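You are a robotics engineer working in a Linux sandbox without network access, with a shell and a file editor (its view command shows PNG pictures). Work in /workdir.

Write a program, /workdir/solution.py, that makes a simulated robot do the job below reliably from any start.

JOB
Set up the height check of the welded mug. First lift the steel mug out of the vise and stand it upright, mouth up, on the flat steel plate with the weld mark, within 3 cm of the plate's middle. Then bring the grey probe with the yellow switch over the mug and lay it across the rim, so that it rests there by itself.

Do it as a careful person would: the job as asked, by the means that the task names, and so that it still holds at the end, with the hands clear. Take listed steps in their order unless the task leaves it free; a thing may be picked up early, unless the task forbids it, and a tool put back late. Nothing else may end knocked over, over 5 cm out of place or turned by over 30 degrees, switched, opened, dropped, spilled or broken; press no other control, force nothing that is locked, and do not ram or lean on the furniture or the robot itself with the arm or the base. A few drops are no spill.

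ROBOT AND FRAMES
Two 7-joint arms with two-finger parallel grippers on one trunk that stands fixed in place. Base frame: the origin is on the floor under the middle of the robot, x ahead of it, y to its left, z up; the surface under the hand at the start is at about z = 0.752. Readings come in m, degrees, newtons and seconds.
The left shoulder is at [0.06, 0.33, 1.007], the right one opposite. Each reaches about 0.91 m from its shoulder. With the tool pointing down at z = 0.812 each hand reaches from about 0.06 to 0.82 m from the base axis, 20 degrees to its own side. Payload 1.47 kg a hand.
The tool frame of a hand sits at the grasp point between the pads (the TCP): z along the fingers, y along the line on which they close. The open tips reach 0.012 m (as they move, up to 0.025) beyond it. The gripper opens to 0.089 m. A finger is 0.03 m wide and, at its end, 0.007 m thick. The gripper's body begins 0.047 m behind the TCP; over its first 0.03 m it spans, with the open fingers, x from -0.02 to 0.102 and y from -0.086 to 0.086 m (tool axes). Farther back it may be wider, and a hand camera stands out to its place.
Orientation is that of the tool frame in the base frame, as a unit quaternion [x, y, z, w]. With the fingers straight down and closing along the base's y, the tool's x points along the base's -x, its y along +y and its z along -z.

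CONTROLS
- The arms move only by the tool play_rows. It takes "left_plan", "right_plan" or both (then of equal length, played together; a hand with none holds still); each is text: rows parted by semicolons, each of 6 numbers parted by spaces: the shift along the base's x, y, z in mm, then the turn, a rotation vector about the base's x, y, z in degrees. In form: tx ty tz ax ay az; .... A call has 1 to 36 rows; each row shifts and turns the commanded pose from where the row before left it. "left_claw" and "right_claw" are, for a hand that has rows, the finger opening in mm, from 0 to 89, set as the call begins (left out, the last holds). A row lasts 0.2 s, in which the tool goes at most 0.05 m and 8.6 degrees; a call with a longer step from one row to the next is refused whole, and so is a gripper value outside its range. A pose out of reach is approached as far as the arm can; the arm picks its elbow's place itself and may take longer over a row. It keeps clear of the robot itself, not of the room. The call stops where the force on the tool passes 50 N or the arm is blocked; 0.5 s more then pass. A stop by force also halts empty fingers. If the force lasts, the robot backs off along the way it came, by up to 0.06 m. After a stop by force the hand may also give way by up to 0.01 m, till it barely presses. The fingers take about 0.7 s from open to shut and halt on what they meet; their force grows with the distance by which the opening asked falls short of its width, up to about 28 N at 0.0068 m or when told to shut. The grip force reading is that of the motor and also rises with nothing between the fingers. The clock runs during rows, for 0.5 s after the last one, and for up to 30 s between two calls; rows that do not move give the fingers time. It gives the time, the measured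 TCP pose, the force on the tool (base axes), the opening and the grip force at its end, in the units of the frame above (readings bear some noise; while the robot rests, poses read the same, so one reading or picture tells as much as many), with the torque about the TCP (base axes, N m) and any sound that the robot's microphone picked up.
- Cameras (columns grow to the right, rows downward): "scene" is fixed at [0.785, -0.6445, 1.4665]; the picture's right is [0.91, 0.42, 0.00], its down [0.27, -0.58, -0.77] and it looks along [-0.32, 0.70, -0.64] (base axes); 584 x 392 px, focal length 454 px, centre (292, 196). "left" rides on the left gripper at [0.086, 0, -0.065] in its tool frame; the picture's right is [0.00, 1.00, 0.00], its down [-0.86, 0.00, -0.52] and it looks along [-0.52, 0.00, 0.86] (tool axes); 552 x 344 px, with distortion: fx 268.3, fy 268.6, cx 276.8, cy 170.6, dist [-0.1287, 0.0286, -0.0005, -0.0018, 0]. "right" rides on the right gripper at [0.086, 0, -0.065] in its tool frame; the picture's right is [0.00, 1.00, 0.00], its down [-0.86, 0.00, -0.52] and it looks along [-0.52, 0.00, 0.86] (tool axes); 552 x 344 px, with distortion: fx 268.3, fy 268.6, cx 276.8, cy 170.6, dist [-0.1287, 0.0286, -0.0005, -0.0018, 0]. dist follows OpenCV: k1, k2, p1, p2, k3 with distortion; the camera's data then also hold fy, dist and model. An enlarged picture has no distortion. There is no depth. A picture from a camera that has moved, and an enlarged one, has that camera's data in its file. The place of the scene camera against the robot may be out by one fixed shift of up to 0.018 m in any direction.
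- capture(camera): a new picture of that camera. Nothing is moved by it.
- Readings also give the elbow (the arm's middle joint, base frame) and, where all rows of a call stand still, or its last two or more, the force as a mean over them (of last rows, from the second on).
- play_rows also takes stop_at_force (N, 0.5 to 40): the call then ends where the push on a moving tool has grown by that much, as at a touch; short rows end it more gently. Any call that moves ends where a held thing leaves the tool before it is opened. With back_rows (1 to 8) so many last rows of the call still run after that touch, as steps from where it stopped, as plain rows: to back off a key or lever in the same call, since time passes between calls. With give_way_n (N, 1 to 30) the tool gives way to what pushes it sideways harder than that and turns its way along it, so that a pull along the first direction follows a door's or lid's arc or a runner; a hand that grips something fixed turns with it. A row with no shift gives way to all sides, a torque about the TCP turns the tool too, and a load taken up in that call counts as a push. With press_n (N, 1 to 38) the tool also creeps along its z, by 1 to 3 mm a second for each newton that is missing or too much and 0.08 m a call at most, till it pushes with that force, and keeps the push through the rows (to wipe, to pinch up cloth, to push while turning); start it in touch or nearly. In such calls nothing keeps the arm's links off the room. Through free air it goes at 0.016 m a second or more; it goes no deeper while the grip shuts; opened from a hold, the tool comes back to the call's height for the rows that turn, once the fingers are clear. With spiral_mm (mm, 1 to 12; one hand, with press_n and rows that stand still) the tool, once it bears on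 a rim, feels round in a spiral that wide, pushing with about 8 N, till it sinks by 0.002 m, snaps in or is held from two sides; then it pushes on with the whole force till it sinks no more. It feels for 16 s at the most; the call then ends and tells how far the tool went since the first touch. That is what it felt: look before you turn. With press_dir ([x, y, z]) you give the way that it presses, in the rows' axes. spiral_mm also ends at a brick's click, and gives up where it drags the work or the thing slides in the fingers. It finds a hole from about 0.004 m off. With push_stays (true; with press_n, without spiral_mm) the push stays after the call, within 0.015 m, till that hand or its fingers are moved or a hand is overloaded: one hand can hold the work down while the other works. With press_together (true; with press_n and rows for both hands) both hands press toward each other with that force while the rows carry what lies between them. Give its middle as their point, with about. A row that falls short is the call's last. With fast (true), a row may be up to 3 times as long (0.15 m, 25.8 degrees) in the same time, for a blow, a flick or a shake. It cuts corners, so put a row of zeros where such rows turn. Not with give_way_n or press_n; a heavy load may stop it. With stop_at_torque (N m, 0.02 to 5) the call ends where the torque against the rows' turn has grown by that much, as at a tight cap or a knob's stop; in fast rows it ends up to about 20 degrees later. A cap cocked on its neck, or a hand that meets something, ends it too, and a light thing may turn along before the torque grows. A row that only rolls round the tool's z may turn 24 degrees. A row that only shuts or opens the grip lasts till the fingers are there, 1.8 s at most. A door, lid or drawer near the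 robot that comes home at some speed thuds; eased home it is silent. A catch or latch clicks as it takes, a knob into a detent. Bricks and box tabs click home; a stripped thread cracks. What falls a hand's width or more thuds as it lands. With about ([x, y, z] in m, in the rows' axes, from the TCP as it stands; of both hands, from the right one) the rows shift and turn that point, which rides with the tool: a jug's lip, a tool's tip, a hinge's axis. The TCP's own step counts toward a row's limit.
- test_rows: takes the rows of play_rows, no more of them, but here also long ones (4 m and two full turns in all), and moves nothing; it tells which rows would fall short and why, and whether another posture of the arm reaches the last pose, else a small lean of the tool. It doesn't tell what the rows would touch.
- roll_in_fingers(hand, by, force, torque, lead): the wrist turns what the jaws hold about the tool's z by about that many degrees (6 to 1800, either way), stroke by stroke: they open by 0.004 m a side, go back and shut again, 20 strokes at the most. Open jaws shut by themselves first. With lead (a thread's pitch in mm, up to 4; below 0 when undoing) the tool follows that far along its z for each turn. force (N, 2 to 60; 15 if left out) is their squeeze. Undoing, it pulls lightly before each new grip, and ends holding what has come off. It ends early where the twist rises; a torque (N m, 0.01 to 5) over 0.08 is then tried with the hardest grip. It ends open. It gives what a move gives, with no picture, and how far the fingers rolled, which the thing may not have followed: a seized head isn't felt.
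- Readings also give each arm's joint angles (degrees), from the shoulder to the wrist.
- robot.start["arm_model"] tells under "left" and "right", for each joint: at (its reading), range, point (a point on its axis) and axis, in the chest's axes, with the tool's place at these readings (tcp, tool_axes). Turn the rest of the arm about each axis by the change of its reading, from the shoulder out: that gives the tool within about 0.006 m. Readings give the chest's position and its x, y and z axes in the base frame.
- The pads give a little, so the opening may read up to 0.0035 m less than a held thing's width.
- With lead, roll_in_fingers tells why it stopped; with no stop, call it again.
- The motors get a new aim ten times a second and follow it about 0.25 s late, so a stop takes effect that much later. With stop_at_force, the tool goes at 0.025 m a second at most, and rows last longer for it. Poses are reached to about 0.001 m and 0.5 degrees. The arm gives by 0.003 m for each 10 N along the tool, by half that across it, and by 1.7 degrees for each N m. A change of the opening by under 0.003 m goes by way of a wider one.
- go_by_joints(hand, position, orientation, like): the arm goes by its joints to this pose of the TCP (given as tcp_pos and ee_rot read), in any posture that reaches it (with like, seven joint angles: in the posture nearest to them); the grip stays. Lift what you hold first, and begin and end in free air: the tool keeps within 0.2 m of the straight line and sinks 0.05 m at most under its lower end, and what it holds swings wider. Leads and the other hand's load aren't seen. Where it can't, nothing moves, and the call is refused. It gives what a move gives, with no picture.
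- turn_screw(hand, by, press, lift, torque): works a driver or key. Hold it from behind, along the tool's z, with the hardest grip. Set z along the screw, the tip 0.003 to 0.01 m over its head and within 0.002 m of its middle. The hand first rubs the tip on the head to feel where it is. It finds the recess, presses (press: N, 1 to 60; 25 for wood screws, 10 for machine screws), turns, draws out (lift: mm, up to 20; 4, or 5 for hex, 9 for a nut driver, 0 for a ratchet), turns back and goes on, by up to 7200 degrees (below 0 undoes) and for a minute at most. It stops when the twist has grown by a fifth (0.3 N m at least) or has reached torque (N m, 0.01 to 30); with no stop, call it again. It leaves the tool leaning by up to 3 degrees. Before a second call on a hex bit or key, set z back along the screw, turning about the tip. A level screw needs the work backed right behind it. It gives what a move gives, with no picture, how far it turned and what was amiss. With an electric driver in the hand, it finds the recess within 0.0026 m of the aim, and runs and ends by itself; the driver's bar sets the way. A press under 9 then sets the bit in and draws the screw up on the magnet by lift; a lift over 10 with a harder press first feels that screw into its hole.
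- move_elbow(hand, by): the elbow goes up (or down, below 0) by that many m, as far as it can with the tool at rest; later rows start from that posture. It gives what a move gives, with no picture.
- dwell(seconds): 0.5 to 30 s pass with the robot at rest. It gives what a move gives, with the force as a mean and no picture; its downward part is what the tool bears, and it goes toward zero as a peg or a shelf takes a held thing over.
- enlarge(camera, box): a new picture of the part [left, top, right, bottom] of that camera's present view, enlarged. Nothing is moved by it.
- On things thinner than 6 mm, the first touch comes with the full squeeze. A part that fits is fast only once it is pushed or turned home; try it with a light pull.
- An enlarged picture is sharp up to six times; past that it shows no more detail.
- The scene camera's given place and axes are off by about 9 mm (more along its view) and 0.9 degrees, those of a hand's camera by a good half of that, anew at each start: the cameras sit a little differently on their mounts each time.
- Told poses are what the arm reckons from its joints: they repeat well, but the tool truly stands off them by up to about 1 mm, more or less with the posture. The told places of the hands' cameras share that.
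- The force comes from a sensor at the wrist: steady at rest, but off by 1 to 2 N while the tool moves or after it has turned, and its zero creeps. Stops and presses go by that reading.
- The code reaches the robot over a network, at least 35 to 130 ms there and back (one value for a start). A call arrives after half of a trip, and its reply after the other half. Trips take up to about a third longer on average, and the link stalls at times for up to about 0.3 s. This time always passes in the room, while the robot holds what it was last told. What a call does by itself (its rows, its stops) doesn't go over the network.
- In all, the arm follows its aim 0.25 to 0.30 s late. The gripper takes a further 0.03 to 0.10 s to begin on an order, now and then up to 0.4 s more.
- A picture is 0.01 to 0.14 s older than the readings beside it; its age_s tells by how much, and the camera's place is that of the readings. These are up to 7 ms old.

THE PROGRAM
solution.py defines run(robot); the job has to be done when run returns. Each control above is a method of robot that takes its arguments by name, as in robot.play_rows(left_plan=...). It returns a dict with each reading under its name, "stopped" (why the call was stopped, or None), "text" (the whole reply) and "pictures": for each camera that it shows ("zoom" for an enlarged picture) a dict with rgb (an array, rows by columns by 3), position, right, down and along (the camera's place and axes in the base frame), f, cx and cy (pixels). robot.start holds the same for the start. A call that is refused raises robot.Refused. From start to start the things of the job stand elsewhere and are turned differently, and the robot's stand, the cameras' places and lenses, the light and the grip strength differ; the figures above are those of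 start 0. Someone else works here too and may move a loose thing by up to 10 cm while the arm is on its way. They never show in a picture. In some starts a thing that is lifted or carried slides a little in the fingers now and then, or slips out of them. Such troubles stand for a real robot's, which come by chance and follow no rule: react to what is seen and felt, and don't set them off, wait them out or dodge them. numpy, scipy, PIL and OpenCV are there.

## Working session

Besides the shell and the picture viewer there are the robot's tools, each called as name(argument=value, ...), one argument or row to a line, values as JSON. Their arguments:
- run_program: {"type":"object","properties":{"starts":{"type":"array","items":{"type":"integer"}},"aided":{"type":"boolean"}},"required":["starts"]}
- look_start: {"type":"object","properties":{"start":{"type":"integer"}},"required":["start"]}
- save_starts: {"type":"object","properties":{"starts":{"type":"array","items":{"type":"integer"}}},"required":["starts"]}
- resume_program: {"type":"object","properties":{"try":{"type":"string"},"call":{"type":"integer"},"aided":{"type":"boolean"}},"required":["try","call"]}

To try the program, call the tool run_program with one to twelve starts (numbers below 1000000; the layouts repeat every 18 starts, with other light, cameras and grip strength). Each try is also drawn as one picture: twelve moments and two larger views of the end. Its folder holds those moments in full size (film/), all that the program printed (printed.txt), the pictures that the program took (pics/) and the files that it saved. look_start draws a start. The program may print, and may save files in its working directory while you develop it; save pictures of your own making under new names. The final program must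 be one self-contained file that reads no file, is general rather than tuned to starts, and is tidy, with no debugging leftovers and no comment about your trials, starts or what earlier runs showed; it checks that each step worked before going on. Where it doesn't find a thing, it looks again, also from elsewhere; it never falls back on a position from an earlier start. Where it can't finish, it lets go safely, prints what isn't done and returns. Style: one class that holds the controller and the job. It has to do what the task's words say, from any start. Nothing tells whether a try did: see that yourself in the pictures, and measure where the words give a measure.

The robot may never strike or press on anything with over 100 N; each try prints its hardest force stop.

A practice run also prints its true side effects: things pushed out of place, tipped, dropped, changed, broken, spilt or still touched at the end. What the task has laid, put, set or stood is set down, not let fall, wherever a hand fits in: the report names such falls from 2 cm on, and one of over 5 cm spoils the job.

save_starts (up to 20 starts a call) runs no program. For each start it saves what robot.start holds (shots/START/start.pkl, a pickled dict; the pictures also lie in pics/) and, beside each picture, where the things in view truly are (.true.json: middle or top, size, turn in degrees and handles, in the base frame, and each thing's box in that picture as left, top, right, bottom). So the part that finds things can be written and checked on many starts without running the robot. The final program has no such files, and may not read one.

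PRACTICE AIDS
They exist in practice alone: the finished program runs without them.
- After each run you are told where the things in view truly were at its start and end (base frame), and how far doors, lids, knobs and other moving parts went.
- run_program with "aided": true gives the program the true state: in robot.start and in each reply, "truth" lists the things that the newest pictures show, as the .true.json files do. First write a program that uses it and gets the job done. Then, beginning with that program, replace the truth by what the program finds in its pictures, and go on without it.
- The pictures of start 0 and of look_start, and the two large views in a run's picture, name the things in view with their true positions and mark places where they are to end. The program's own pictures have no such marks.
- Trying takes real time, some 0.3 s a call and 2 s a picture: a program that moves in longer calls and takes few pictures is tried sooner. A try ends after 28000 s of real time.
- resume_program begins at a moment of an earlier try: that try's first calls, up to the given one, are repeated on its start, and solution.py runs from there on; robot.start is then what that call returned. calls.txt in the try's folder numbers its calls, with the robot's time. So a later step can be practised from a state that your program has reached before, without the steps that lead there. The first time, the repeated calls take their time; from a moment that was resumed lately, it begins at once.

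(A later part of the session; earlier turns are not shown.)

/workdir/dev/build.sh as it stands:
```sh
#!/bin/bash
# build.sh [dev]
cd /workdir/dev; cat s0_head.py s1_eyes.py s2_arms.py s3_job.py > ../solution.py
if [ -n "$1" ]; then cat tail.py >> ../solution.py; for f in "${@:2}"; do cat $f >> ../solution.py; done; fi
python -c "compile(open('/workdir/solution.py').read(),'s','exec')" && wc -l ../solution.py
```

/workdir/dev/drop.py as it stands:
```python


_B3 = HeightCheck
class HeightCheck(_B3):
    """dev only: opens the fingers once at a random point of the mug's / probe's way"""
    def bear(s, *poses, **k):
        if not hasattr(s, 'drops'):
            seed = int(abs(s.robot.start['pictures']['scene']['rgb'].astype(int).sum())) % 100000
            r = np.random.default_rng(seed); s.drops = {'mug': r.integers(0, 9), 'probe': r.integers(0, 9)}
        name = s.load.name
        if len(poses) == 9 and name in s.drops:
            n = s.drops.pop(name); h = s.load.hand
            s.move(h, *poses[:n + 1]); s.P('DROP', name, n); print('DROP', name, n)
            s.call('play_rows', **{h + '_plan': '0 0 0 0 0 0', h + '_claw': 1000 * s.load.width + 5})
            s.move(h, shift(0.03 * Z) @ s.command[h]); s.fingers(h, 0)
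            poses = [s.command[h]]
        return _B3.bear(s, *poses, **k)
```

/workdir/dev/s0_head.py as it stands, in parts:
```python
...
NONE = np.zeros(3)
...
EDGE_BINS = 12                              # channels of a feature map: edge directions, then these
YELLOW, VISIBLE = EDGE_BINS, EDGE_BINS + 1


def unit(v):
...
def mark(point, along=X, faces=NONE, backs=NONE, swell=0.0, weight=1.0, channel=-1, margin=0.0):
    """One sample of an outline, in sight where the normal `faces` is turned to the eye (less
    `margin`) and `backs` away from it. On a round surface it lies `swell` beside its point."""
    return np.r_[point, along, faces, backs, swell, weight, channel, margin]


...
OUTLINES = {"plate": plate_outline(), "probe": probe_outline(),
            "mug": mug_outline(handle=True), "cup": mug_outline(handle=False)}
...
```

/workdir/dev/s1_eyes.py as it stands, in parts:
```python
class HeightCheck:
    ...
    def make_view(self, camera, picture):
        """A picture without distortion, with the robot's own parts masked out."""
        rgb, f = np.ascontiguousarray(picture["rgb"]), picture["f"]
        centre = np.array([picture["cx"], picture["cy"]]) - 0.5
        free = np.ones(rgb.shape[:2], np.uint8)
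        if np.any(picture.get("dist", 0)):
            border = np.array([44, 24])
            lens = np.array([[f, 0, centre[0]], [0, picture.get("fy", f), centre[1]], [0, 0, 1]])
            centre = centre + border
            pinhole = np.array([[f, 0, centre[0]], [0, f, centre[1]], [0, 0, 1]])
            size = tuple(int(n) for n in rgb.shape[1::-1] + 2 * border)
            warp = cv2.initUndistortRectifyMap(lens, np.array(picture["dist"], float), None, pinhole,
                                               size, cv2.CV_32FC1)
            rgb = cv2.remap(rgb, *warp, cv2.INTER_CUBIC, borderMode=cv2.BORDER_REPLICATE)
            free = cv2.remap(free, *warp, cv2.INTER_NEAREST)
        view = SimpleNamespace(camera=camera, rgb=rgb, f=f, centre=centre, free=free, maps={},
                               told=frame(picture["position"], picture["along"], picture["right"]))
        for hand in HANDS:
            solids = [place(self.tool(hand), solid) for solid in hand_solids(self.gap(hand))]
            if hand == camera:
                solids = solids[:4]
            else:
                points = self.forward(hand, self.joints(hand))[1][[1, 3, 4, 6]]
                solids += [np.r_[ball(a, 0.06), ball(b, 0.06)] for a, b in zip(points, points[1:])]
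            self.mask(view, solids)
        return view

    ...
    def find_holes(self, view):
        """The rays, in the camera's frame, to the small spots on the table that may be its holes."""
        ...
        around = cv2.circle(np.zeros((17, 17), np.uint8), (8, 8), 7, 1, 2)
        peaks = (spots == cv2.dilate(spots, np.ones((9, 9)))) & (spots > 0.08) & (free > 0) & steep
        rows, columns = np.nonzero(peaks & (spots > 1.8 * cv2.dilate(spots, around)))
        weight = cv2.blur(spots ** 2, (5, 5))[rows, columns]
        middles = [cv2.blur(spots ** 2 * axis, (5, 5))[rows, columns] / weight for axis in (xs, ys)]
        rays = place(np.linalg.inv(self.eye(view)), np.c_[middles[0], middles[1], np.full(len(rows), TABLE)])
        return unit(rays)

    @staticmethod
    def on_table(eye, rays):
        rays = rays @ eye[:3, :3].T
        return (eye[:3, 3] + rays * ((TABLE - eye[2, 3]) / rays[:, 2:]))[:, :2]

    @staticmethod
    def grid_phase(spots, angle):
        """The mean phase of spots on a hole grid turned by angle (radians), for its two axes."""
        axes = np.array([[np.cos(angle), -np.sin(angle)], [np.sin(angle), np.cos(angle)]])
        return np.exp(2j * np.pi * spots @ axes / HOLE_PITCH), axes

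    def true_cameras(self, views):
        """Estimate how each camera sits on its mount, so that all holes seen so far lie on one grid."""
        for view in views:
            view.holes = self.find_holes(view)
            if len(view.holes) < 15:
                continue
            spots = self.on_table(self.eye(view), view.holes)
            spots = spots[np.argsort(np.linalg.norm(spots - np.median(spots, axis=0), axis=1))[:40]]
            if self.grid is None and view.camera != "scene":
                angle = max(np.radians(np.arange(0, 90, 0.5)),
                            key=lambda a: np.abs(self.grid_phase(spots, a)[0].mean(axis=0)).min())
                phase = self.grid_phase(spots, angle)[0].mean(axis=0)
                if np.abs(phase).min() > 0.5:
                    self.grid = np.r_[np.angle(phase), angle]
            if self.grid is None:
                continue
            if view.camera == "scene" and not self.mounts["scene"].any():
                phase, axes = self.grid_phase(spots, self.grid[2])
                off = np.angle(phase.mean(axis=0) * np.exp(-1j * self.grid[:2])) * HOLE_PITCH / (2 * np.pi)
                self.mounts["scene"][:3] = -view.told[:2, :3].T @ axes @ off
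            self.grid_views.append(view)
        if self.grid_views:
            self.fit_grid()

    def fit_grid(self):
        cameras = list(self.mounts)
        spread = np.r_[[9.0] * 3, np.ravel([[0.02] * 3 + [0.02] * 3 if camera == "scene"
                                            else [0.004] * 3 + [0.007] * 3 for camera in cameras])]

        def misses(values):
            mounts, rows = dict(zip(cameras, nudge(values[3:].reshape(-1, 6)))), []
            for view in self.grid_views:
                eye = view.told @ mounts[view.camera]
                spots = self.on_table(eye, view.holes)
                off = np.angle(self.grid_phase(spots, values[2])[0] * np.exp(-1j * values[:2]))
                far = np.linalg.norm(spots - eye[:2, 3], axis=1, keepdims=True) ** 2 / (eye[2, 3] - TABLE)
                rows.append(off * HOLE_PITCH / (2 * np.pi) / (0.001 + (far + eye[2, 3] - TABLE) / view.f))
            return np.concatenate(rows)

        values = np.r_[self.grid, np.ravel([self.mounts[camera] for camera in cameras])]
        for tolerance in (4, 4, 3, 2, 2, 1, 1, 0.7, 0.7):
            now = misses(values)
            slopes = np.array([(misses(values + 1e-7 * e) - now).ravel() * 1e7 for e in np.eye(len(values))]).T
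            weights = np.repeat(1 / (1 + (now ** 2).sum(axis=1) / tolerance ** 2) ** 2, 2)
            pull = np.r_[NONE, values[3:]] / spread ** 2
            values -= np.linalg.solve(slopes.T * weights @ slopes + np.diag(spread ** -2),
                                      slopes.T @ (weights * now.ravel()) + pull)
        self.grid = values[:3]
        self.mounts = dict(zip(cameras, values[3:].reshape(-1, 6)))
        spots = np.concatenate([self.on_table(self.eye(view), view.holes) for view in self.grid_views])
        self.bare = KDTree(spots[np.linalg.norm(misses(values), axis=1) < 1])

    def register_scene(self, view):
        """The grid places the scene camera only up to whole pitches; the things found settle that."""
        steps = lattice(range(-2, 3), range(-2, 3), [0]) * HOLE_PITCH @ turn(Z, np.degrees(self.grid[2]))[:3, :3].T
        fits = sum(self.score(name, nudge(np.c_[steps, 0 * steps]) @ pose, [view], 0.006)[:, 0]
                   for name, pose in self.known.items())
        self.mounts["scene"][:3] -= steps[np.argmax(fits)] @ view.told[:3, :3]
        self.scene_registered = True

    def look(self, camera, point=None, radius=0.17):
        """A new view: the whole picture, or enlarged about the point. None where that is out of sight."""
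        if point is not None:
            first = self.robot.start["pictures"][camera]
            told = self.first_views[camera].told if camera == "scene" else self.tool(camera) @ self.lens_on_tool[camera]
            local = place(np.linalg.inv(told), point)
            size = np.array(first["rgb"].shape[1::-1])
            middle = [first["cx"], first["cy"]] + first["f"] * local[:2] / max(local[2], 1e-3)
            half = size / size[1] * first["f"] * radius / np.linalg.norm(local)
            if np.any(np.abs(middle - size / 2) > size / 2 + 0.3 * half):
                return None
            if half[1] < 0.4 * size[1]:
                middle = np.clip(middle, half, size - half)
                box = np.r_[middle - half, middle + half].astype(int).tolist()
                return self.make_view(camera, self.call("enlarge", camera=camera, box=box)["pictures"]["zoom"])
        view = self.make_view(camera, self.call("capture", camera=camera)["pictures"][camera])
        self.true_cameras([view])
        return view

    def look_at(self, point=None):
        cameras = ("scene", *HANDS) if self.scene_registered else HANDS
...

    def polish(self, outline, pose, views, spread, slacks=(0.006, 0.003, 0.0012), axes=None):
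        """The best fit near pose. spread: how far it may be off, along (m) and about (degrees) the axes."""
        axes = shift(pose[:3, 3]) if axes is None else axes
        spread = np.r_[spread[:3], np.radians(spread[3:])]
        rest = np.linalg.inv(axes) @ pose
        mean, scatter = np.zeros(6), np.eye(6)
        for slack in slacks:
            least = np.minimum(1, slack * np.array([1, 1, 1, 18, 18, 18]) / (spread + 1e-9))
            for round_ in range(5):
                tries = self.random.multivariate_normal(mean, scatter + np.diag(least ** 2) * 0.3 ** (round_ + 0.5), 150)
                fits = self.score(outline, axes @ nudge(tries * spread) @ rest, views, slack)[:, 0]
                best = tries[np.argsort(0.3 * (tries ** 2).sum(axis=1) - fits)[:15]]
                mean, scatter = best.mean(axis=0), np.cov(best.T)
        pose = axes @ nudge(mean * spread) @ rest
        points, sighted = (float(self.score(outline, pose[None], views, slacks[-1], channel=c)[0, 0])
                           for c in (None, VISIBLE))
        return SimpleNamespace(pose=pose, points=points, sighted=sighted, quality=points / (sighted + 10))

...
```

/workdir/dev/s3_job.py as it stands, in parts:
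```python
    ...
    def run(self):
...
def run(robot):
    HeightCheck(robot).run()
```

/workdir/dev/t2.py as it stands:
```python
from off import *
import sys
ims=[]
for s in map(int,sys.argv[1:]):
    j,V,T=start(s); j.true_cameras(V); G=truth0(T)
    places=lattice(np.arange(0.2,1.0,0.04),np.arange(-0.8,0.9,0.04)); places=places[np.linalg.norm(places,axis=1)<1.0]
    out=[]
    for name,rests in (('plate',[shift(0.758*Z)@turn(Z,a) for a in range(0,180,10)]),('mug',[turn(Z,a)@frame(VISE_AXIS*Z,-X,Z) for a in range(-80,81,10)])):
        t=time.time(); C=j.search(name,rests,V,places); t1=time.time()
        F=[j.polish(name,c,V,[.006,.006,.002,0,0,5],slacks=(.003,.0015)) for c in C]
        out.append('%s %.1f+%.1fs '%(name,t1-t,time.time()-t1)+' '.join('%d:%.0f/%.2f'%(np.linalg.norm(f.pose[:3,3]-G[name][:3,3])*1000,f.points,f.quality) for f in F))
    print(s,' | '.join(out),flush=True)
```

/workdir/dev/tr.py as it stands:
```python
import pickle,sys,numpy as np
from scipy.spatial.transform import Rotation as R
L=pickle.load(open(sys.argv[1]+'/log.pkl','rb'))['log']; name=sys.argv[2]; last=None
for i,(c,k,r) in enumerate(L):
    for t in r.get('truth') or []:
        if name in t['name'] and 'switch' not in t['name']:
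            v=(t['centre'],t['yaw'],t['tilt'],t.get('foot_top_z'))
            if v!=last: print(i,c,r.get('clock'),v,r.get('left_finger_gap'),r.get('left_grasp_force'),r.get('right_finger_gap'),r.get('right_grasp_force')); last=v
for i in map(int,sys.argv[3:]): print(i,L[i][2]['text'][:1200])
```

run_program(
  starts=[1,2,3,4,6,7],
  aided=true,
)

```text
start 1: the program ran to its end; ended at 335 s after 171 calls; force stops 0; side effects: none; picture: runs/013_start1/film.png
truly, at the start (base frame, m): steel mug middle [0.786, -0.089, 0.856], turned 90.0 degrees; weld test plate middle [0.514, -0.061, 0.758], turned -65.0 degrees; laser height probe middle [0.746, 0.07, 0.767], turned 0.0 degrees
truly, at the end (base frame, m): steel mug middle [0.57, -0.028, 0.819], turned -17.0 degrees; weld test plate middle [0.55, -0.019, 0.758], turned -68.0 degrees; laser height probe middle [0.553, -0.023, 0.894], turned -46.0 degrees; probe switch middle [0.498, 0.001, 0.894], turned to 0.0 degrees (shut 0.0, open 60.0); vise jaw middle [0.795, -0.155, 0.822], slid to 0.0 (shut -0.07, open 0.036); machine vise middle [0.795, -0.149, 0.798], turned -90.0 degrees; pendant stop button middle [0.81, 0.221, 0.836], slid to 0.0 (shut 0.0, open 0.006); pendant enabling button middle [0.755, 0.245, 0.796], slid to -0.0 (shut 0.0, open 0.003); clear spatter guard middle [0.722, -0.319, 0.787], turned -96.0 degrees
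truly, parts that move: vise jaw slides from -70 (shut) to 36 (open) mm: 0 at the start, 0 to 0 on the way, 0 at the end; probe switch turns from 0 (shut) to 60 (open) degrees: 0 at the start, 0 to 0.1 on the way, 0 at the end; vise screw turns from 0 (shut) to 360 (open) degrees: 0 at the start, 0 to 0 on the way, 0 at the end; pendant stop button slides from 0 (shut) to 6 (open) mm: 0 at the start, 0 to 0 on the way, 0 at the end; pendant enabling button slides from 0 (shut) to 3 (open) mm: -0 at the start, -0 to -0 on the way, -0 at the end; RUN key slides from 0 (shut) to 2 (open) mm: -0 at the start, -0 to -0 on the way, -0 at the end; pendant mode switch turns from 0 (shut) to 60 (open) degrees: 0 at the start, 0 to 0 on the way, 0 at the end; SPEED key slides from 0 (shut) to 2 (open) mm: -0 at the start, -0 to -0 on the way, -0 at the end
DROP mug 1
Setback: the mug slipped out of the fingers.
Setback: the probe slipped out of the fingers.
DROP probe 3
Setback: the probe slipped out of the fingers.
The mug stands on the plate and the probe lies across its rim.

start 2: the program ran to its end; ended at 274 s after 138 calls; force stops 0; side effects: none; picture: runs/013_start2/film.png
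truly, at the start (base frame, m): steel mug middle [0.786, -0.089, 0.856], turned 90.0 degrees; weld test plate middle [0.516, 0.005, 0.758], turned 57.0 degrees; laser height probe middle [0.746, 0.07, 0.767], turned 0.0 degrees
truly, at the end (base frame, m): steel mug middle [0.529, -0.01, 0.819], turned -56.0 degrees; weld test plate middle [0.516, 0.005, 0.758], turned 57.0 degrees; laser height probe middle [0.521, 0.007, 0.889], turned -15.0 degrees; probe switch middle [0.468, 0.021, 0.911], turned to 0.0 degrees (shut 0.0, open 60.0); vise jaw middle [0.795, -0.155, 0.822], slid to 0.0 (shut -0.07, open 0.036); pendant enabling button middle [0.755, 0.245, 0.796], slid to -0.0 (shut 0.0, open 0.003); machine vise middle [0.795, -0.149, 0.798], turned -90.0 degrees; pendant stop button middle [0.81, 0.221, 0.836], slid to 0.0 (shut 0.0, open 0.006)
truly, parts that move: vise jaw slides from -70 (shut) to 36 (open) mm: 0 at the start, 0 to 0 on the way, 0 at the end; probe switch turns from 0 (shut) to 60 (open) degrees: 0 at the start, 0 to 0 on the way, 0 at the end; vise screw turns from 0 (shut) to 360 (open) degrees: 0 at the start, 0 to 0 on the way, 0 at the end; pendant stop button slides from 0 (shut) to 6 (open) mm: 0 at the start, 0 to 0 on the way, 0 at the end; pendant enabling button slides from 0 (shut) to 3 (open) mm: -0 at the start, -0 to -0 on the way, -0 at the end; RUN key slides from 0 (shut) to 2 (open) mm: -0 at the start, -0 to -0 on the way, -0 at the end; pendant mode switch turns from 0 (shut) to 60 (open) degrees: 0 at the start, 0 to 0 on the way, 0 at the end; SPEED key slides from 0 (shut) to 2 (open) mm: -0 at the start, -0 to -0 on the way, -0 at the end
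DROP mug 1
Setback: the mug slipped out of the fingers.
DROP probe 0
Setback: the probe slipped out of the fingers.
The mug stands on the plate and the probe lies across its rim.

start 3: the program ran to its end; ended at 316 s after 170 calls; force stops 0; side effects: none; picture: runs/013_start3/film.png
truly, at the start (base frame, m): steel mug middle [0.786, -0.139, 0.856], turned 90.0 degrees; weld test plate middle [0.537, -0.081, 0.758], turned 131.0 degrees; laser height probe middle [0.745, 0.02, 0.767], turned 0.0 degrees
truly, at the end (base frame, m): steel mug middle [0.518, -0.08, 0.819], turned 179.0 degrees; weld test plate middle [0.537, -0.081, 0.758], turned 131.0 degrees; laser height probe middle [0.539, -0.08, 0.889], turned -89.0 degrees; probe switch middle [0.538, -0.025, 0.911], turned to 0.0 degrees (shut 0.0, open 60.0); vise jaw middle [0.795, -0.205, 0.822], slid to 0.0 (shut -0.07, open 0.036); machine vise middle [0.795, -0.199, 0.798], turned -90.0 degrees; clear spatter guard middle [0.722, -0.369, 0.787], turned -96.0 degrees; pendant stop button middle [0.81, 0.171, 0.836], slid to 0.0 (shut 0.0, open 0.006); vise screw middle [0.795, -0.383, 0.821], turned to 0.0 degrees (shut 0.0, open 360.0); pendant enabling button middle [0.755, 0.195, 0.796], slid to -0.0 (shut 0.0, open 0.003)
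truly, parts that move: vise jaw slides from -70 (shut) to 36 (open) mm: 0 at the start, 0 to 0 on the way, 0 at the end; probe switch turns from 0 (shut) to 60 (open) degrees: 0 at the start, 0 to 0 on the way, 0 at the end; vise screw turns from 0 (shut) to 360 (open) degrees: 0 at the start, 0 to 0 on the way, 0 at the end; pendant stop button slides from 0 (shut) to 6 (open) mm: 0 at the start, 0 to 0 on the way, 0 at the end; pendant enabling button slides from 0 (shut) to 3 (open) mm: -0 at the start, -0 to -0 on the way, -0 at the end; RUN key slides from 0 (shut) to 2 (open) mm: -0 at the start, -0 to -0 on the way, -0 at the end; pendant mode switch turns from 0 (shut) to 60 (open) degrees: 0 at the start, 0 to 0 on the way, 0 at the end; SPEED key slides from 0 (shut) to 2 (open) mm: -0 at the start, -0 to -0 on the way, -0 at the end
DROP mug 6
Setback: the mug slipped out of the fingers.
Setback: the probe slipped out of the fingers.
DROP probe 3
Setback: the probe slipped out of the fingers.
The mug stands on the plate and the probe lies across its rim.

start 4: the program did not end by itself; ended at 134 s after 60 calls; force stops 0; side effects: mug was dropped, not set down; steel mug was let fall 11 cm into its place; picture: runs/013_start4/film.png
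truly, at the start (base frame, m): steel mug middle [0.786, -0.089, 0.856], turned 90.0 degrees; weld test plate middle [0.482, 0.003, 0.758], turned 13.0 degrees; laser height probe middle [0.745, 0.07, 0.767], turned 0.0 degrees
truly, at the end (base frame, m): steel mug middle [0.691, -0.074, 0.807], turned 164.0 degrees; weld test plate middle [0.482, 0.003, 0.758], turned 13.0 degrees; laser height probe middle [0.745, 0.07, 0.767], turned 0.0 degrees; vise jaw middle [0.795, -0.155, 0.822], slid to 0.0 (shut -0.07, open 0.036); probe switch middle [0.69, 0.07, 0.789], turned to 0.0 degrees (shut 0.0, open 60.0); machine vise middle [0.795, -0.149, 0.798], turned -90.0 degrees; clear spatter guard middle [0.722, -0.319, 0.787], turned -96.0 degrees; vise screw middle [0.795, -0.333, 0.821], turned to 0.0 degrees (shut 0.0, open 360.0); pendant stop button middle [0.81, 0.221, 0.836], slid to 0.0 (shut 0.0, open 0.006); pendant enabling button middle [0.755, 0.245, 0.796], slid to -0.0 (shut 0.0, open 0.003); RUN key middle [0.738, 0.334, 0.812], slid to -0.0 (shut 0.0, open 0.002); pendant mode switch middle [0.901, 0.288, 0.826], turned to 0.0 degrees (shut 0.0, open 60.0); HOLD key middle [0.721, 0.356, 0.812], slid to -0.0 (shut 0.0, open 0.002); SPEED key middle [0.761, 0.352, 0.812], slid to -0.0 (shut 0.0, open 0.002)
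truly, parts that move: vise jaw slides from -70 (shut) to 36 (open) mm: 0 at the start, 0 to 0 on the way, 0 at the end; probe switch turns from 0 (shut) to 60 (open) degrees: 0 at the start, 0 to 0 on the way, 0 at the end; vise screw turns from 0 (shut) to 360 (open) degrees: 0 at the start, 0 to 0 on the way, 0 at the end; pendant stop button slides from 0 (shut) to 6 (open) mm: 0 at the start, 0 to 0 on the way, 0 at the end; pendant enabling button slides from 0 (shut) to 3 (open) mm: -0 at the start, -0 to -0 on the way, -0 at the end; RUN key slides from 0 (shut) to 2 (open) mm: -0 at the start, -0 to -0 on the way, -0 at the end; pendant mode switch turns from 0 (shut) to 60 (open) degrees: 0 at the start, 0 to 0 on the way, 0 at the end; SPEED key slides from 0 (shut) to 2 (open) mm: -0 at the start, -0 to -0 on the way, -0 at the end
solution.py:1165: RuntimeWarning: invalid value encountered in arccos
  *(['err', s.err(name, fits[0].pose), 'tilt %.0f' % np.degrees(np.arccos(fits[0].pose[2, 2])), s.T.get(name.split()[-1], {}).get('tilt')] if fits else []))
DROP mug 7
Setback: the mug slipped out of the fingers.

start 6: the program did not end by itself; ended at 228 s after 133 calls; force stops 0; side effects: probe is still touched; picture: runs/013_start6/film.png
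truly, at the start (base frame, m): steel mug middle [0.786, -0.139, 0.856], turned 90.0 degrees; weld test plate middle [0.47, -0.276, 0.758], turned -103.0 degrees; laser height probe middle [0.746, 0.02, 0.767], turned 0.0 degrees; probe switch middle [0.69, 0.02, 0.789], turned to 0.0 degrees (shut 0.0, open 60.0)
truly, at the end (base frame, m): steel mug middle [0.482, -0.291, 0.819], turned -49.0 degrees; weld test plate middle [0.47, -0.276, 0.758], turned -103.0 degrees; laser height probe middle [0.746, 0.019, 0.914], turned 0.0 degrees; probe switch middle [0.69, 0.019, 0.936], turned to 0.0 degrees (shut 0.0, open 60.0); pendant stop button middle [0.81, 0.171, 0.836], slid to 0.0 (shut 0.0, open 0.006); pendant enabling button middle [0.755, 0.195, 0.796], slid to -0.0 (shut 0.0, open 0.003); vise jaw middle [0.795, -0.205, 0.822], slid to 0.0 (shut -0.07, open 0.036); machine vise middle [0.795, -0.199, 0.798], turned -90.0 degrees; pendant mode switch middle [0.901, 0.238, 0.826], turned to 0.0 degrees (shut 0.0, open 60.0); RUN key middle [0.738, 0.284, 0.812], slid to -0.0 (shut 0.0, open 0.002); SPEED key middle [0.761, 0.302, 0.812], slid to -0.0 (shut 0.0, open 0.002); HOLD key middle [0.721, 0.306, 0.812], slid to -0.0 (shut 0.0, open 0.002); teach pendant middle [0.756, 0.338, 0.785], turned -142.0 degrees; RESET key middle [0.784, 0.32, 0.812], slid to -0.0 (shut 0.0, open 0.002); REC key middle [0.744, 0.324, 0.812], slid to -0.0 (shut 0.0, open 0.002); GAS key middle [0.703, 0.329, 0.812], slid to -0.0 (shut 0.0, open 0.002)
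truly, parts that move: probe switch turns from 0 (shut) to 60 (open) degrees: 0 at the start, 0 to 0 on the way, 0 at the end; vise jaw slides from -70 (shut) to 36 (open) mm: 0 at the start, 0 to 0 on the way, 0 at the end; vise screw turns from 0 (shut) to 360 (open) degrees: 0 at the start, 0 to 0 on the way, 0 at the end; pendant stop button slides from 0 (shut) to 6 (open) mm: 0 at the start, 0 to 0 on the way, 0 at the end; pendant enabling button slides from 0 (shut) to 3 (open) mm: -0 at the start, -0 to -0 on the way, -0 at the end; RUN key slides from 0 (shut) to 2 (open) mm: -0 at the start, -0 to -0 on the way, -0 at the end; pendant mode switch turns from 0 (shut) to 60 (open) degrees: 0 at the start, 0 to 0 on the way, 0 at the end; SPEED key slides from 0 (shut) to 2 (open) mm: -0 at the start, -0 to -0 on the way, -0 at the end
solution.py:1165: RuntimeWarning: invalid value encountered in arccos
  *(['err', s.err(name, fits[0].pose), 'tilt %.0f' % np.degrees(np.arccos(fits[0].pose[2, 2])), s.T.get(name.split()[-1], {}).get('tilt')] if fits else []))
DROP mug 3
Setback: the mug slipped out of the fingers.
Setback: the plate is not where it was.

start 7: the program did not end by itself; ended at 20 s after 7 calls; force stops 0; side effects: none; picture: runs/013_start7/film.png
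truly, at the start (base frame, m): steel mug middle [0.686, 0.011, 0.856], turned 90.0 degrees; weld test plate middle [0.45, -0.216, 0.758], turned 155.0 degrees; laser height probe middle [0.646, 0.17, 0.767], turned 0.0 degrees; probe switch middle [0.59, 0.17, 0.789], turned to 0.0 degrees (shut 0.0, open 60.0); clear spatter guard middle [0.622, -0.219, 0.787], turned -96.0 degrees
truly, at the end (base frame, m): steel mug middle [0.686, 0.011, 0.856], turned 90.0 degrees; weld test plate middle [0.45, -0.216, 0.758], turned 155.0 degrees; laser height probe middle [0.646, 0.17, 0.767], turned 0.0 degrees
truly, parts that move: probe switch turns from 0 (shut) to 60 (open) degrees: 0 at the start, 0 to 0 on the way, 0 at the end
```

```bash
cd /workdir; for s in 4 6 7; do echo == $s; ls -la --time-style=full-iso runs/013_start$s | cut -c24-; tail -3 runs/013_start$s/long.txt | cut -c1-200; tail -2 runs/013_start$s/calls.txt | cut -c1-200; done; for s in 1 2 3; do tail -1 runs/013_start$s/long.txt | cut -c1-50;ls -la --time-style=full-iso runs/013_start$s/log.pkl; done; python dev/tr.py runs/013_start1 plate; free -m; dmesg 2>/dev/null | tail -5; cat /sys/fs/cgroup/memory.events /sys/fs/cgroup/memory.max /sys/fs/cgroup/memory.peak 2>/dev/null
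```

```text
== 4

nt    4096 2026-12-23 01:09:15.086067236 +0000 .
nt    4096 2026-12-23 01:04:12.842052787 +0000 ..
nt    1156 1970-01-01 00:00:00.000000000 +0000 calls.txt
nt    4096 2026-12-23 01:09:15.074067236 +0000 film
nt 1588269 1970-01-01 00:00:00.000000000 +0000 film.png
nt    4981 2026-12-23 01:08:38.234112991 +0000 long.txt
nt    4096 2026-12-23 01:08:41.267878842 +0000 pics
nt     283 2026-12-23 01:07:20.265487399 +0000 printed.txt
nt   62505 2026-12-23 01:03:46.174958330 +0000 solution.py
[55 102s/280] PLAN mug ('right', 'z', [0.56, -0.14, -0.82], 'x', [-0.79, 0.2, -0.57], [27.0, 24.0, 1.0, 102.0, -43.0, 35.0, -106.0], 'turn 29')
[56 132s/289] go_b right {} [0.6653, -0.0702, 1.0322] F [0.0, -1.5, -0.2] gap 0.0888 q [24, 18, 6, 94, -36, 47, -116] 
[57 134s/291] play right {} [0.6648, -0.0709, 0.9267] F [0.2, -1.5, -0.1] gap 0.0888 q [25, 24, 3, 102, -45, 35, -105] 
59 133.7 s enlarge
60 133.8 s capture
== 6

nt    4096 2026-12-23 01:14:11.834081423 +0000 .
nt    4096 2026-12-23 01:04:12.842052787 +0000 ..
nt    2650 1970-01-01 00:00:00.000000000 +0000 calls.txt
nt    4096 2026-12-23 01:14:11.814081422 +0000 film
nt 1647123 1970-01-01 00:00:00.000000000 +0000 film.png
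nt   10582 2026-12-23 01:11:55.358074898 +0000 long.txt
nt    4096 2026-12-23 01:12:06.082075411 +0000 pics
nt     323 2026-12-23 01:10:35.406071076 +0000 printed.txt
nt   62505 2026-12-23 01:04:12.852443502 +0000 solution.py
[129 222s/452] play left {'stop_at_force': 5} [0.7465, 0.0186, 0.7843] F [-0.1, 0.2, 0.2] gap 0.064 q [33, 54, -10, 79, -20, 20, 47] 
[130 223s/456] play left {'left_claw': 0} [0.7466, 0.0187, 0.7845] F [0.0, -0.4, 0.6] gap 0.04 q [33, 54, -10, 79, -20, 20, 47] 
[131 227s/462] play left {} [0.7465, 0.0188, 0.9315] F [-0.1, 0.1, -1.6] gap 0.04 q [31, 40, -6, 77, -18, 35, 40] 
132 226.7 s enlarge
133 227.5 s capture
== 7

nt    4096 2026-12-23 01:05:12.326055631 +0000 .
nt    4096 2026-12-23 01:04:12.842052787 +0000 ..
nt     128 1970-01-01 00:00:00.000000000 +0000 calls.txt
nt    4096 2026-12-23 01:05:12.226055626 +0000 film
nt 1091795 1970-01-01 00:00:00.000000000 +0000 film.png
nt     437 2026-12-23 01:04:22.494053249 +0000 long.txt
nt    4096 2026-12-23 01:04:24.305186038 +0000 pics
nt       0 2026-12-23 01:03:44.846051449 +0000 printed.txt
nt   62505 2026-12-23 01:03:44.323743931 +0000 solution.py
[4 12s/28] FIT seek plate 4 66/0.33@0 18/0.08@317 14/0.08@294 err [0, 1, -1] tilt 0 0
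[6 12s/37] FIT plate 2 38/0.32@0 30/0.32@0 10/0.12@28 err [0, 1, -1] tilt 0 0
[6 12s/37]    -> plate [0, 1, 0]
6 18.9 s enlarge
7 20.3 s capture
[171 335s/722] END {'left': ([1.0, 1.0, -1.0], [1.
-rw-r--r-- 1 agent agent 26361081 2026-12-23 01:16:13.706087249 +0000 runs/013_start1/log.pkl
[138 274s/658] END {'left': ([-0.0, -5.0, 2.0], [0
-rw-r--r-- 1 agent agent 22403442 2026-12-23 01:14:44.750082996 +0000 runs/013_start2/log.pkl
[170 316s/724] END {'left': ([2.0, 5.0, -1.0], [-0
-rw-r--r-- 1 agent agent 26599719 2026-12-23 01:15:50.878086158 +0000 runs/013_start3/log.pkl
0 start 0.0 ([0.514, -0.061, 0.758], -65.0, 0, [0.752, 0.764]) 0.0888 0.0 0.0888 0.0
64 play_rows 144.4 ([0.524, -0.05, 0.758], -65.0, 0, [0.752, 0.764]) 0.0888 0.0 0.0888 0.2
65 play_rows 147.6 ([0.55, -0.019, 0.758], -68.0, 0, [0.752, 0.764]) 0.0888 0.1 0.0888 0.1
               total        used        free      shared  buff/cache   available
Mem:            3984         397        3445          13         361        3586
Swap:              0           0           0
```

```bash
cd /workdir
sed -n '/DROP mug/,/PLAN probe/p' runs/013_start1/long.txt | cut -c1-175
cat > dev/replay.py <<'EOF'
from off import *
def load(run):
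    D=pickle.load(open(f'/workdir/runs/{run}/log.pkl','rb'))
    return D['log'],D['rec']
def fat(r):
    r=dict(r)
    if r.get('pictures'): r['pictures']={k:{**p,'rgb':cv2.imdecode(p['rgb'],1)} for k,p in r['pictures'].items()}
    return r
def at(run,n,count=3):
    """job as it was after call n, with the last views"""
    L,rec=load(run); j=HeightCheck(SimpleNamespace(start=fat(L[0][2]))); V=[]
    r=[x for x in rec if x[0]>=n]; r=r[0] if r else rec[-1]; j.mounts=dict(r[3])
    for i,(c,k,rep) in enumerate(L[1:n+1],1):
        j.state.update(rep)
        if i>n-count and c in('capture','enlarge'): V.append(j.make_view(k['camera'],list(fat(rep)['pictures'].values())[0]))
    return j,V,r
if __name__=='__main__':
    import cProfile,pstats,resource
    L,rec=load(sys.argv[1]); N=int(sys.argv[2])
    class Rb:
        Refused=type('Refused',(Exception,),{}); start=fat(L[0][2]); i=0
        def __getattr__(s,name):
            def f(**k):
                s.i+=1
                if s.i>N or L[s.i][0]!=name: print('end at',s.i,name,L[s.i][0]); raise SystemExit
                return fat(L[s.i][2])
            return f
    p=cProfile.Profile(); p.enable()
    try: run(Rb())
    except SystemExit: pass
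    p.disable(); pstats.Stats(p).sort_stats('tottime').print_stats(12); print('RSS MB',resource.getrusage(resource.RUSAGE_SELF).ru_maxrss/1024)
EOF
cd dev; OMP_NUM_THREADS=1 python replay.py 013_start1 37 | cut -c1-150
```

```text
[33 91s/186] DROP mug 1
[34 92s/187] play right {'right_claw': 75.0} [0.6669, -0.0797, 0.9059] F [0.0, -0.1, -0.2] gap 0.0752 q [22, 23, 0, 110, -77, 17, 100] 
[35 93s/188] play right {} [0.6671, -0.0796, 0.9352] F [-0.4, -0.3, 0.2] gap 0.0752 q [21, 20, 2, 110, -70, 19, 92] 
[36 95s/190] play right {'right_claw': 0} [0.6672, -0.0795, 0.936] F [-0.4, 0.0, 0.0] gap 0.0 q [21, 20, 2, 110, -70, 19, 92] 
[37 96s/190] play right {} [0.6672, -0.0795, 0.936] F [-0.4, -0.4, 0.1] gap 0.0 q [21, 20, 2, 110, -70, 19, 92] 
[37 96s/190] LETGO
[38 97s/192] play right {'right_claw': 89.0} [0.6673, -0.0795, 0.936] F [-0.5, -0.1, -0.4] gap 0.0888 q [21, 20, 2, 110, -70, 19, 92] 
[39 99s/194] play right {} [0.6096, -0.0781, 0.9917] F [-0.3, -0.2, -0.3] gap 0.0888 q [22, 6, 5, 120, -61, 23, 86] 
[40 100s/195] play right {} [0.6092, -0.0783, 1.0311] F [-0.4, -0.3, 0.0] gap 0.0888 q [21, 3, 6, 119, -53, 26, 77] 
[41 102s/197] go_b right {} [0.3682, -0.2787, 1.1747] F [-0.6, -0.2, -0.4] gap 0.0888 q [-3, -44, -2, 127, 21, 81, 124] 
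[47 102s/206] FIT plate 3 75/0.37@0 60/0.37@0 17/0.11@49 err [2, 1, -1] tilt 0 0
[47 102s/206]    -> plate [2, 1, 0]
[50 102s/214] FIT probe 3 92/0.33@0 74/0.34@0 43/0.21@21 30/0.14@30 25/0.13@60 err [0, 1, -1] tilt 2 0
[50 102s/214]    -> probe [0, 1, 0]
[53 102s/229] FIT mug 3 16/0.13@0 12/0.09@51 11/0.09@59 11/0.09@59 11/0.09@51 err [244, 112, 53] tilt 139 90
[53 102s/229]    -> mug None
[53 102s/238] FIT seek mug 3 37/0.25@0 30/0.22@1 15/0.30@524 15/0.26@395 14/0.25@415 err [10, 18, 26] tilt 91 90
[56 102s/256] FIT mug 3 48/0.26@0 39/0.27@0 27/0.20@0 4/0.03@89 2/0.01@65 err [9, 17, 26] tilt 90 90
[56 102s/256]    -> mug [1, 2, -1]
[56 102s/256] PLAN mug ('left', 'z', [0.44, -0.23, -0.87], 'x', [0.77, -0.4, 0.5], [64.0, 28.0, -15.0, 112.0, -19.0, 15.0, 42.0], 'turn 132')
[57 128s/260] go_b right {} [0.3493, -0.4377, 1.1808] F [-1.0, 0.0, -0.7] gap 0.0888 q [-48, -28, 1, 112, 31, 104, 77] 
[58 132s/263] go_b left {} [0.4854, -0.1532, 1.0324] F [1.8, 3.5, 8.8] gap 0.0888 q [60, 13, -9, 100, -15, 40, 33] 
[59 134s/267] play left {} [0.4839, -0.1541, 0.8552] F [1.8, 3.8, 8.8] gap 0.0888 q [61, 27, -12, 111, -23, 15, 44] 
[62 134s/293] FIT mug 3 36/0.22@0 30/0.23@0 30/0.22@0 23/0.19@1 23/0.19@1 err [1, 1, -2] tilt 89 90
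[62 134s/293]    -> mug [1, 0, 0]
[63 144s/300] play left {'left_claw': 89.0} [0.484, -0.1541, 0.8553] F [1.8, 3.9, 8.7] gap 0.0888 q [61, 27, -12, 111, -23, 15, 44] 
[64 144s/301] play left {} [0.4937, -0.1598, 0.8388] F [1.9, 3.7, 8.8] gap 0.0888 q [60, 31, -12, 109, -22, 14, 44] 
[65 148s/304] play left {'stop_at_force': 5} [0.5203, -0.1731, 0.7855] F [0.3, 0.2, 0.0] gap 0.0888 q [58, 42, -12, 101, -21, 11, 44] 
[66 149s/306] play left {'left_claw': 0} [0.5203, -0.1741, 0.7871] F [-0.4, 0.8, 3.2] gap 0.0696 q [58, 41, -12, 101, -21, 11, 44] 
[67 152s/310] play left {} [0.5196, -0.1738, 0.8918] F [0.0, 0.0, -1.8] gap 0.0696 q [56, 30, -8, 100, -19, 23, 38] 
[70 152s/314] FIT held mug 3 27/0.26@0 err [1, 1, 0] tilt 90 90
[71 159s/324] play left {} [0.5183, -0.0586, 0.9664] F [-2.6, 0.8, -7.0] gap 0.0696 q [19, 20, 4, 108, 71, 63, 60] 
[74 159s/329] FIT held mug 3 26/0.26@0 err [1, 0, 0] tilt 1 1
[74 159s/330] FIT plate 3 34/0.31@0 11/0.08@50 11/0.09@28 err [2, 1, -2] tilt 0 0
[74 159s/330]    -> plate [3, 0, 0]
[75 165s/338] play left {} [0.5528, -0.0188, 0.9644] F [-2.7, 0.4, -7.6] gap 0.0696 q [18, 15, 3, 114, 79, 52, 62] 
[78 165s/343] FIT held mug 3 27/0.25@0 err [0, 2, -1] tilt 1 1
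[78 165s/344] FIT plate 3 42/0.30@0 34/0.30@0 11/0.10@28 err [2, 1, -2] tilt 0 0
[78 165s/344]    -> plate [2, -1, 0]
[79 168s/348] play left {} [0.5524, -0.0216, 0.9647] F [-2.7, -0.2, -7.3] gap 0.0696 q [19, 15, 3, 114, 78, 51, 63] 
[80 173s/354] play left {'stop_at_force': 3} [0.5538, -0.0219, 0.8736] F [0.6, 0.0, -0.5] gap 0.0696 q [21, 25, 2, 114, 87, 49, 49] stopped in row 4 (left hand): the force on 
[81 174s/355] play left {'left_claw': 89.0} [0.5529, -0.0214, 0.8738] F [-0.1, -0.1, 0.2] gap 0.0888 q [21, 25, 2, 115, 87, 49, 49] 
[82 175s/357] play left {} [0.5463, 0.0473, 0.9148] F [-0.2, -0.1, 0.1] gap 0.0888 q [16, 16, -2, 121, 80, 56, 52] 
[85 175s/364] FIT mug 3 61/0.32@0 49/0.33@0 16/0.11@29 11/0.10@67 11/0.07@91 err [1, 2, 0] tilt 0 0
[85 175s/364]    -> mug [1, 1, 0]
[85 175s/365] FIT plate 3 28/0.17@0 22/0.17@0 7/0.05@28 err [2, 1, -2] tilt 0 0
[85 175s/365]    -> plate [1, -1, 0]
[85 175s/365] PLAN probe ('left', 'z', [0.41, -0.01, -0.91], 'x', [0.91, -0.01, 0.41], [32.0, 39.0, -11.0, 90.0, -6.0, 30.0, 28.0], 'turn 29')
Setback: the mug slipped out of the fingers.
Setback: the right hand can't rise.
end at 38 play_rows play_rows
         1558143 function calls (1558055 primitive calls) in 51.277 seconds

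   Ordered by: internal time
   List reduced from 354 to 12 due to restriction <12>

   ncalls  tottime  percall  cumtime  percall filename:lineno(function)
      870   19.977    0.023   49.634    0.057 sol:530(score)
     3215    9.401    0.003   11.460    0.004 sol:498(feature_map)
    47959    7.364    0.000    7.364    0.000 {method 'reduce' of 'numpy.ufunc' objects}
     7950    4.867    0.001    4.867    0.001 {method 'take' of 'numpy.ndarray' objects}
    42526    1.557    0.000    1.557    0.000 {method 'astype' of 'numpy.ndarray' objects}
      948    1.002    0.001    1.002    0.001 {filter2D}
      972    0.202    0.000    0.202    0.000 {blur}
     2408    0.190    0.000    0.190    0.000 {dilate}


RSS MB 887.81640625
```

```bash
cd /workdir/dev; python - <<'EOF'
e=open('s1_eyes.py').read()
a=e.index('    @staticmethod\n    def feature_map'); b=e.index('    def polish(')
new='''    @staticmethod
    def features(view, shrink):
        """For each pixel, the strength of straight edges of each direction, and how yellow it is."""
        rgb = cv2.resize(view.rgb, None, fx=1 / shrink, fy=1 / shrink, interpolation=cv2.INTER_AREA)
        red, green, blue = cv2.split(cv2.GaussianBlur(rgb.astype(np.float32), (0, 0), 0.6))
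        light = np.log(red + green + blue + 60)
        dx, dy = cv2.Scharr(light, -1, 1, 0) / 32, cv2.Scharr(light, -1, 0, 1) / 32
        square = dx * dx + dy * dy + 1e-10
        ys, xs = np.mgrid[-5:6, -5:6]
        layers = []
        for angle in np.arange(EDGE_BINS, dtype=np.float32) * np.pi / EDGE_BINS:
            cos, sin = np.cos(angle), np.sin(angle)
            edge = dy * cos - dx * sin
            edge *= np.square(edge * edge / square)
            line = np.exp(-((xs * cos + ys * sin) / 3.0) ** 2 / 2 - ((ys * cos - xs * sin) / 0.5) ** 2 / 2)
            layers.append(cv2.filter2D(edge / (np.abs(edge) + 0.04), -1, line / line.sum()))
        yellow = (np.minimum(red, green) - blue - np.abs(red - 1.25 * green)) / (red + green + blue + 30)
        layers.append(np.clip((yellow - 0.06) / 0.1, 0, 1))
        return [cv2.convertScaleAbs(layer, alpha=100) for layer in layers]

    def evidence(self, view, shrink, reach):
        """For each channel and pixel, in hundredths, how much speaks for or against a mark within reach."""
        if shrink not in view.cache:
            view.cache[shrink] = self.features(view, shrink)
        if (shrink, reach) not in view.cache:
            free = cv2.resize(view.free, view.cache[shrink][0].shape[::-1], interpolation=cv2.INTER_NEAREST)
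            layers = []
            for channel, layer in enumerate(view.cache[shrink]):
                layer = grown = layer * free
                for step in range(1, reach + 1):
                    grown = cv2.dilate(grown, cv2.getStructuringElement(step % 2, (3, 3)))
                    layer = np.maximum(layer, cv2.convertScaleAbs(grown, alpha=1 - (step / (reach + 1.5)) ** 2))
                chance = 40 if channel == YELLOW else cv2.convertScaleAbs(cv2.blur(layer, (25, 25)), alpha=0.6, beta=15)
                layers.append((layer - chance) * free)
            layers = np.array(layers + [100 * free]).view(np.int8)
            view.cache[shrink, reach] = np.pad(layers, ((0, 0), (2 * BORDER,) * 2, (2 * BORDER,) * 2))
        return view.cache[shrink, reach]

    def score(self, outline, poses, views, slack, offsets=NONE[None], channel=None):
        """How well the outline fits all views, give or take slack, for each pose moved by each offset."""
        total = np.zeros((len(poses), len(offsets)), np.float32)
        for view in views:
            eye = self.eye(view)
            local = (np.linalg.inv(eye) @ poses).astype(np.float32)
            before = np.nonzero(local[:, 2, 3] > 0.04)[0]
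            if not len(before):
                continue
            pixel = np.median(local[before, 2, 3]) / view.f
            shrink = 2 ** int(np.clip(np.log2(slack / 3 / pixel) + 0.5, 0, 3))
            evidence = self.evidence(view, shrink, min(4, int(slack / (pixel * shrink) + 0.3)))
            size, scale = np.array(evidence.shape[:0:-1])[:, None], np.float32(view.f / shrink)
            centre = ((view.centre[:, None] + 0.5) / shrink + 2 * BORDER).astype(np.float32)
            for part in np.array_split(before, len(before) // 400 + 1):
                spots, channels, weights = self.draw(outline, local[part])
                pixels = (spots * scale + centre).clip(BORDER, size - BORDER - 1).astype(np.intp)
                index = ((channel or channels) * size[1] + pixels[:, 1]) * size[0] + pixels[:, 0]
                origin = local[part, :3, 3:]
                moved = origin + (offsets @ eye[:3, :3]).T
                steps = np.rint((moved[:, :2] / moved[:, 2:] - origin[:, :2] / origin[:, 2:]) * scale)
                steps = steps.clip(-BORDER, BORDER).astype(np.intp)
                found = evidence.take(index[:, None] + (steps[:, 1] * size[0] + steps[:, 0])[..., None])
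                total[part] += (found.astype(np.float32) @ weights[..., None])[..., 0] / 100
        return total

    @staticmethod
    def draw(outline, poses):
        """The marks of an outline in poses before a camera of unit focal length: places, channels, weights."""
        marks = OUTLINES[outline].T
        swell, weight, fixed, margin = marks[12:]
        axes, origin = poses[:, :3, :3], poses[:, :3, 3:]
        spots, along = axes @ marks[:3] + origin, axes @ marks[3:6]
        lens = -(origin.transpose(0, 2, 1) @ axes)[:, 0]
        facing, backing = (lens @ normal - (marks[:3] * normal).sum(axis=0) for normal in (marks[6:9], marks[9:12]))
        outward = np.cross(spots, along, axis=1)
        distance, aside = (np.sqrt(np.einsum("nim,nim->nm", v, v)) for v in (spots, outward))
        shown = (facing + margin * distance >= 0) & (backing <= 0) & (aside > 1.2 * swell)
        spots += outward * (swell / np.sqrt(np.maximum(aside ** 2 - swell ** 2, 1e-6)))[:, None]
        spots = spots[:, :2] / np.maximum(spots[:, 2:], 0.01)
        along = along[:, :2] - spots * along[:, 2:]
        bins = np.arctan2(along[:, 1], along[:, 0]) * (EDGE_BINS / np.pi) + (EDGE_BINS + 0.5)
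        channels = np.where(fixed < 0, bins.astype(np.int8) % EDGE_BINS, fixed.astype(np.int8))
        return spots, channels, weight * shown * np.where(fixed < 0, aside / distance, 1)

'''
e=e[:a]+new+e[b:]
e=e.replace("free=free, maps={},","free=free, cache={},")
e=e.replace('''            view.holes = self.find_holes(view)
            if len(view.holes) < 15:''','''            view = SimpleNamespace(camera=view.camera, told=view.told, f=view.f, holes=self.find_holes(view))
            if len(view.holes) < 15:''')
open('s1_eyes.py','w').write(e)
h=open('s0_head.py').read()
h=h.replace("YELLOW, VISIBLE = EDGE_BINS, EDGE_BINS + 1\n","YELLOW, VISIBLE = EDGE_BINS, EDGE_BINS + 1\nBORDER = 16                                 # pixels by which a drawn outline may be slid over a map\n")
h=h.replace("    return np.r_[point, along, faces, backs, swell, weight, channel, margin]","    return np.r_[point, along, faces, backs, swell, weight, channel, margin].astype(np.float32)")
open('s0_head.py','w').write(h)
EOF
export OMP_NUM_THREADS=1;  python t2.py 0 1 5;  python replay.py 013_start1 33 | cut -c1-150
```

```text
0 plate 0.5+0.2s 5:60/0.36 334:20/0.14 23:25/0.15 25:25/0.15 354:15/0.10 329:10/0.10 | mug 0.4+0.2s 4:34/0.23 263:7/0.08 73:12/0.08 237:7/0.05 235:4/0.04 546:13/0.16
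1 plate 0.4+0.2s 5:62/0.36 55:17/0.10 43:16/0.09 430:11/0.13 32:17/0.10 413:11/0.12 | mug 0.5+0.2s 5:26/0.22 58:11/0.08 503:13/0.15 383:9/0.07 35:9/0.08 444:5/0.03
5 plate 0.4+0.2s 2:59/0.35 352:11/0.07 49:19/0.11 366:9/0.06 49:12/0.07 140:16/0.11 | mug 0.4+0.2s 2:39/0.21 65:12/0.07 44:8/0.05 79:10/0.06 579:11/0.19 793:11/0.34
end at 34 play_rows play_rows
         1530567 function calls (1530492 primitive calls) in 10.214 seconds

   Ordered by: internal time
   List reduced from 365 to 12 due to restriction <12>

   ncalls  tottime  percall  cumtime  percall filename:lineno(function)
     4402    2.374    0.001    4.099    0.001 sol:563(draw)
      870    1.959    0.002    8.808    0.010 sol:537(score)
     7625    1.065    0.000    1.065    0.000 {method 'take' of 'numpy.ndarray' objects}
     9919    0.642    0.000    0.642    0.000 {built-in method numpy._core._multiarray_umath.c_einsum}
    49969    0.367    0.000    0.367    0.000 {method 'astype' of 'numpy.ndarray' objects}
      420    0.348    0.001    0.348    0.001 {filter2D}
    37752    0.155    0.000    0.155    0.000 {method 'reduce' of 'numpy.ufunc' objects}
    13206    0.134    0.000    0.174    0.000 sol:571(<genexpr>)
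      376    0.130    0.000    0.133    0.000 sol:377(project)
      972    0.114    0.000    0.114    0.000 {blur}


RSS MB 296.81640625
```

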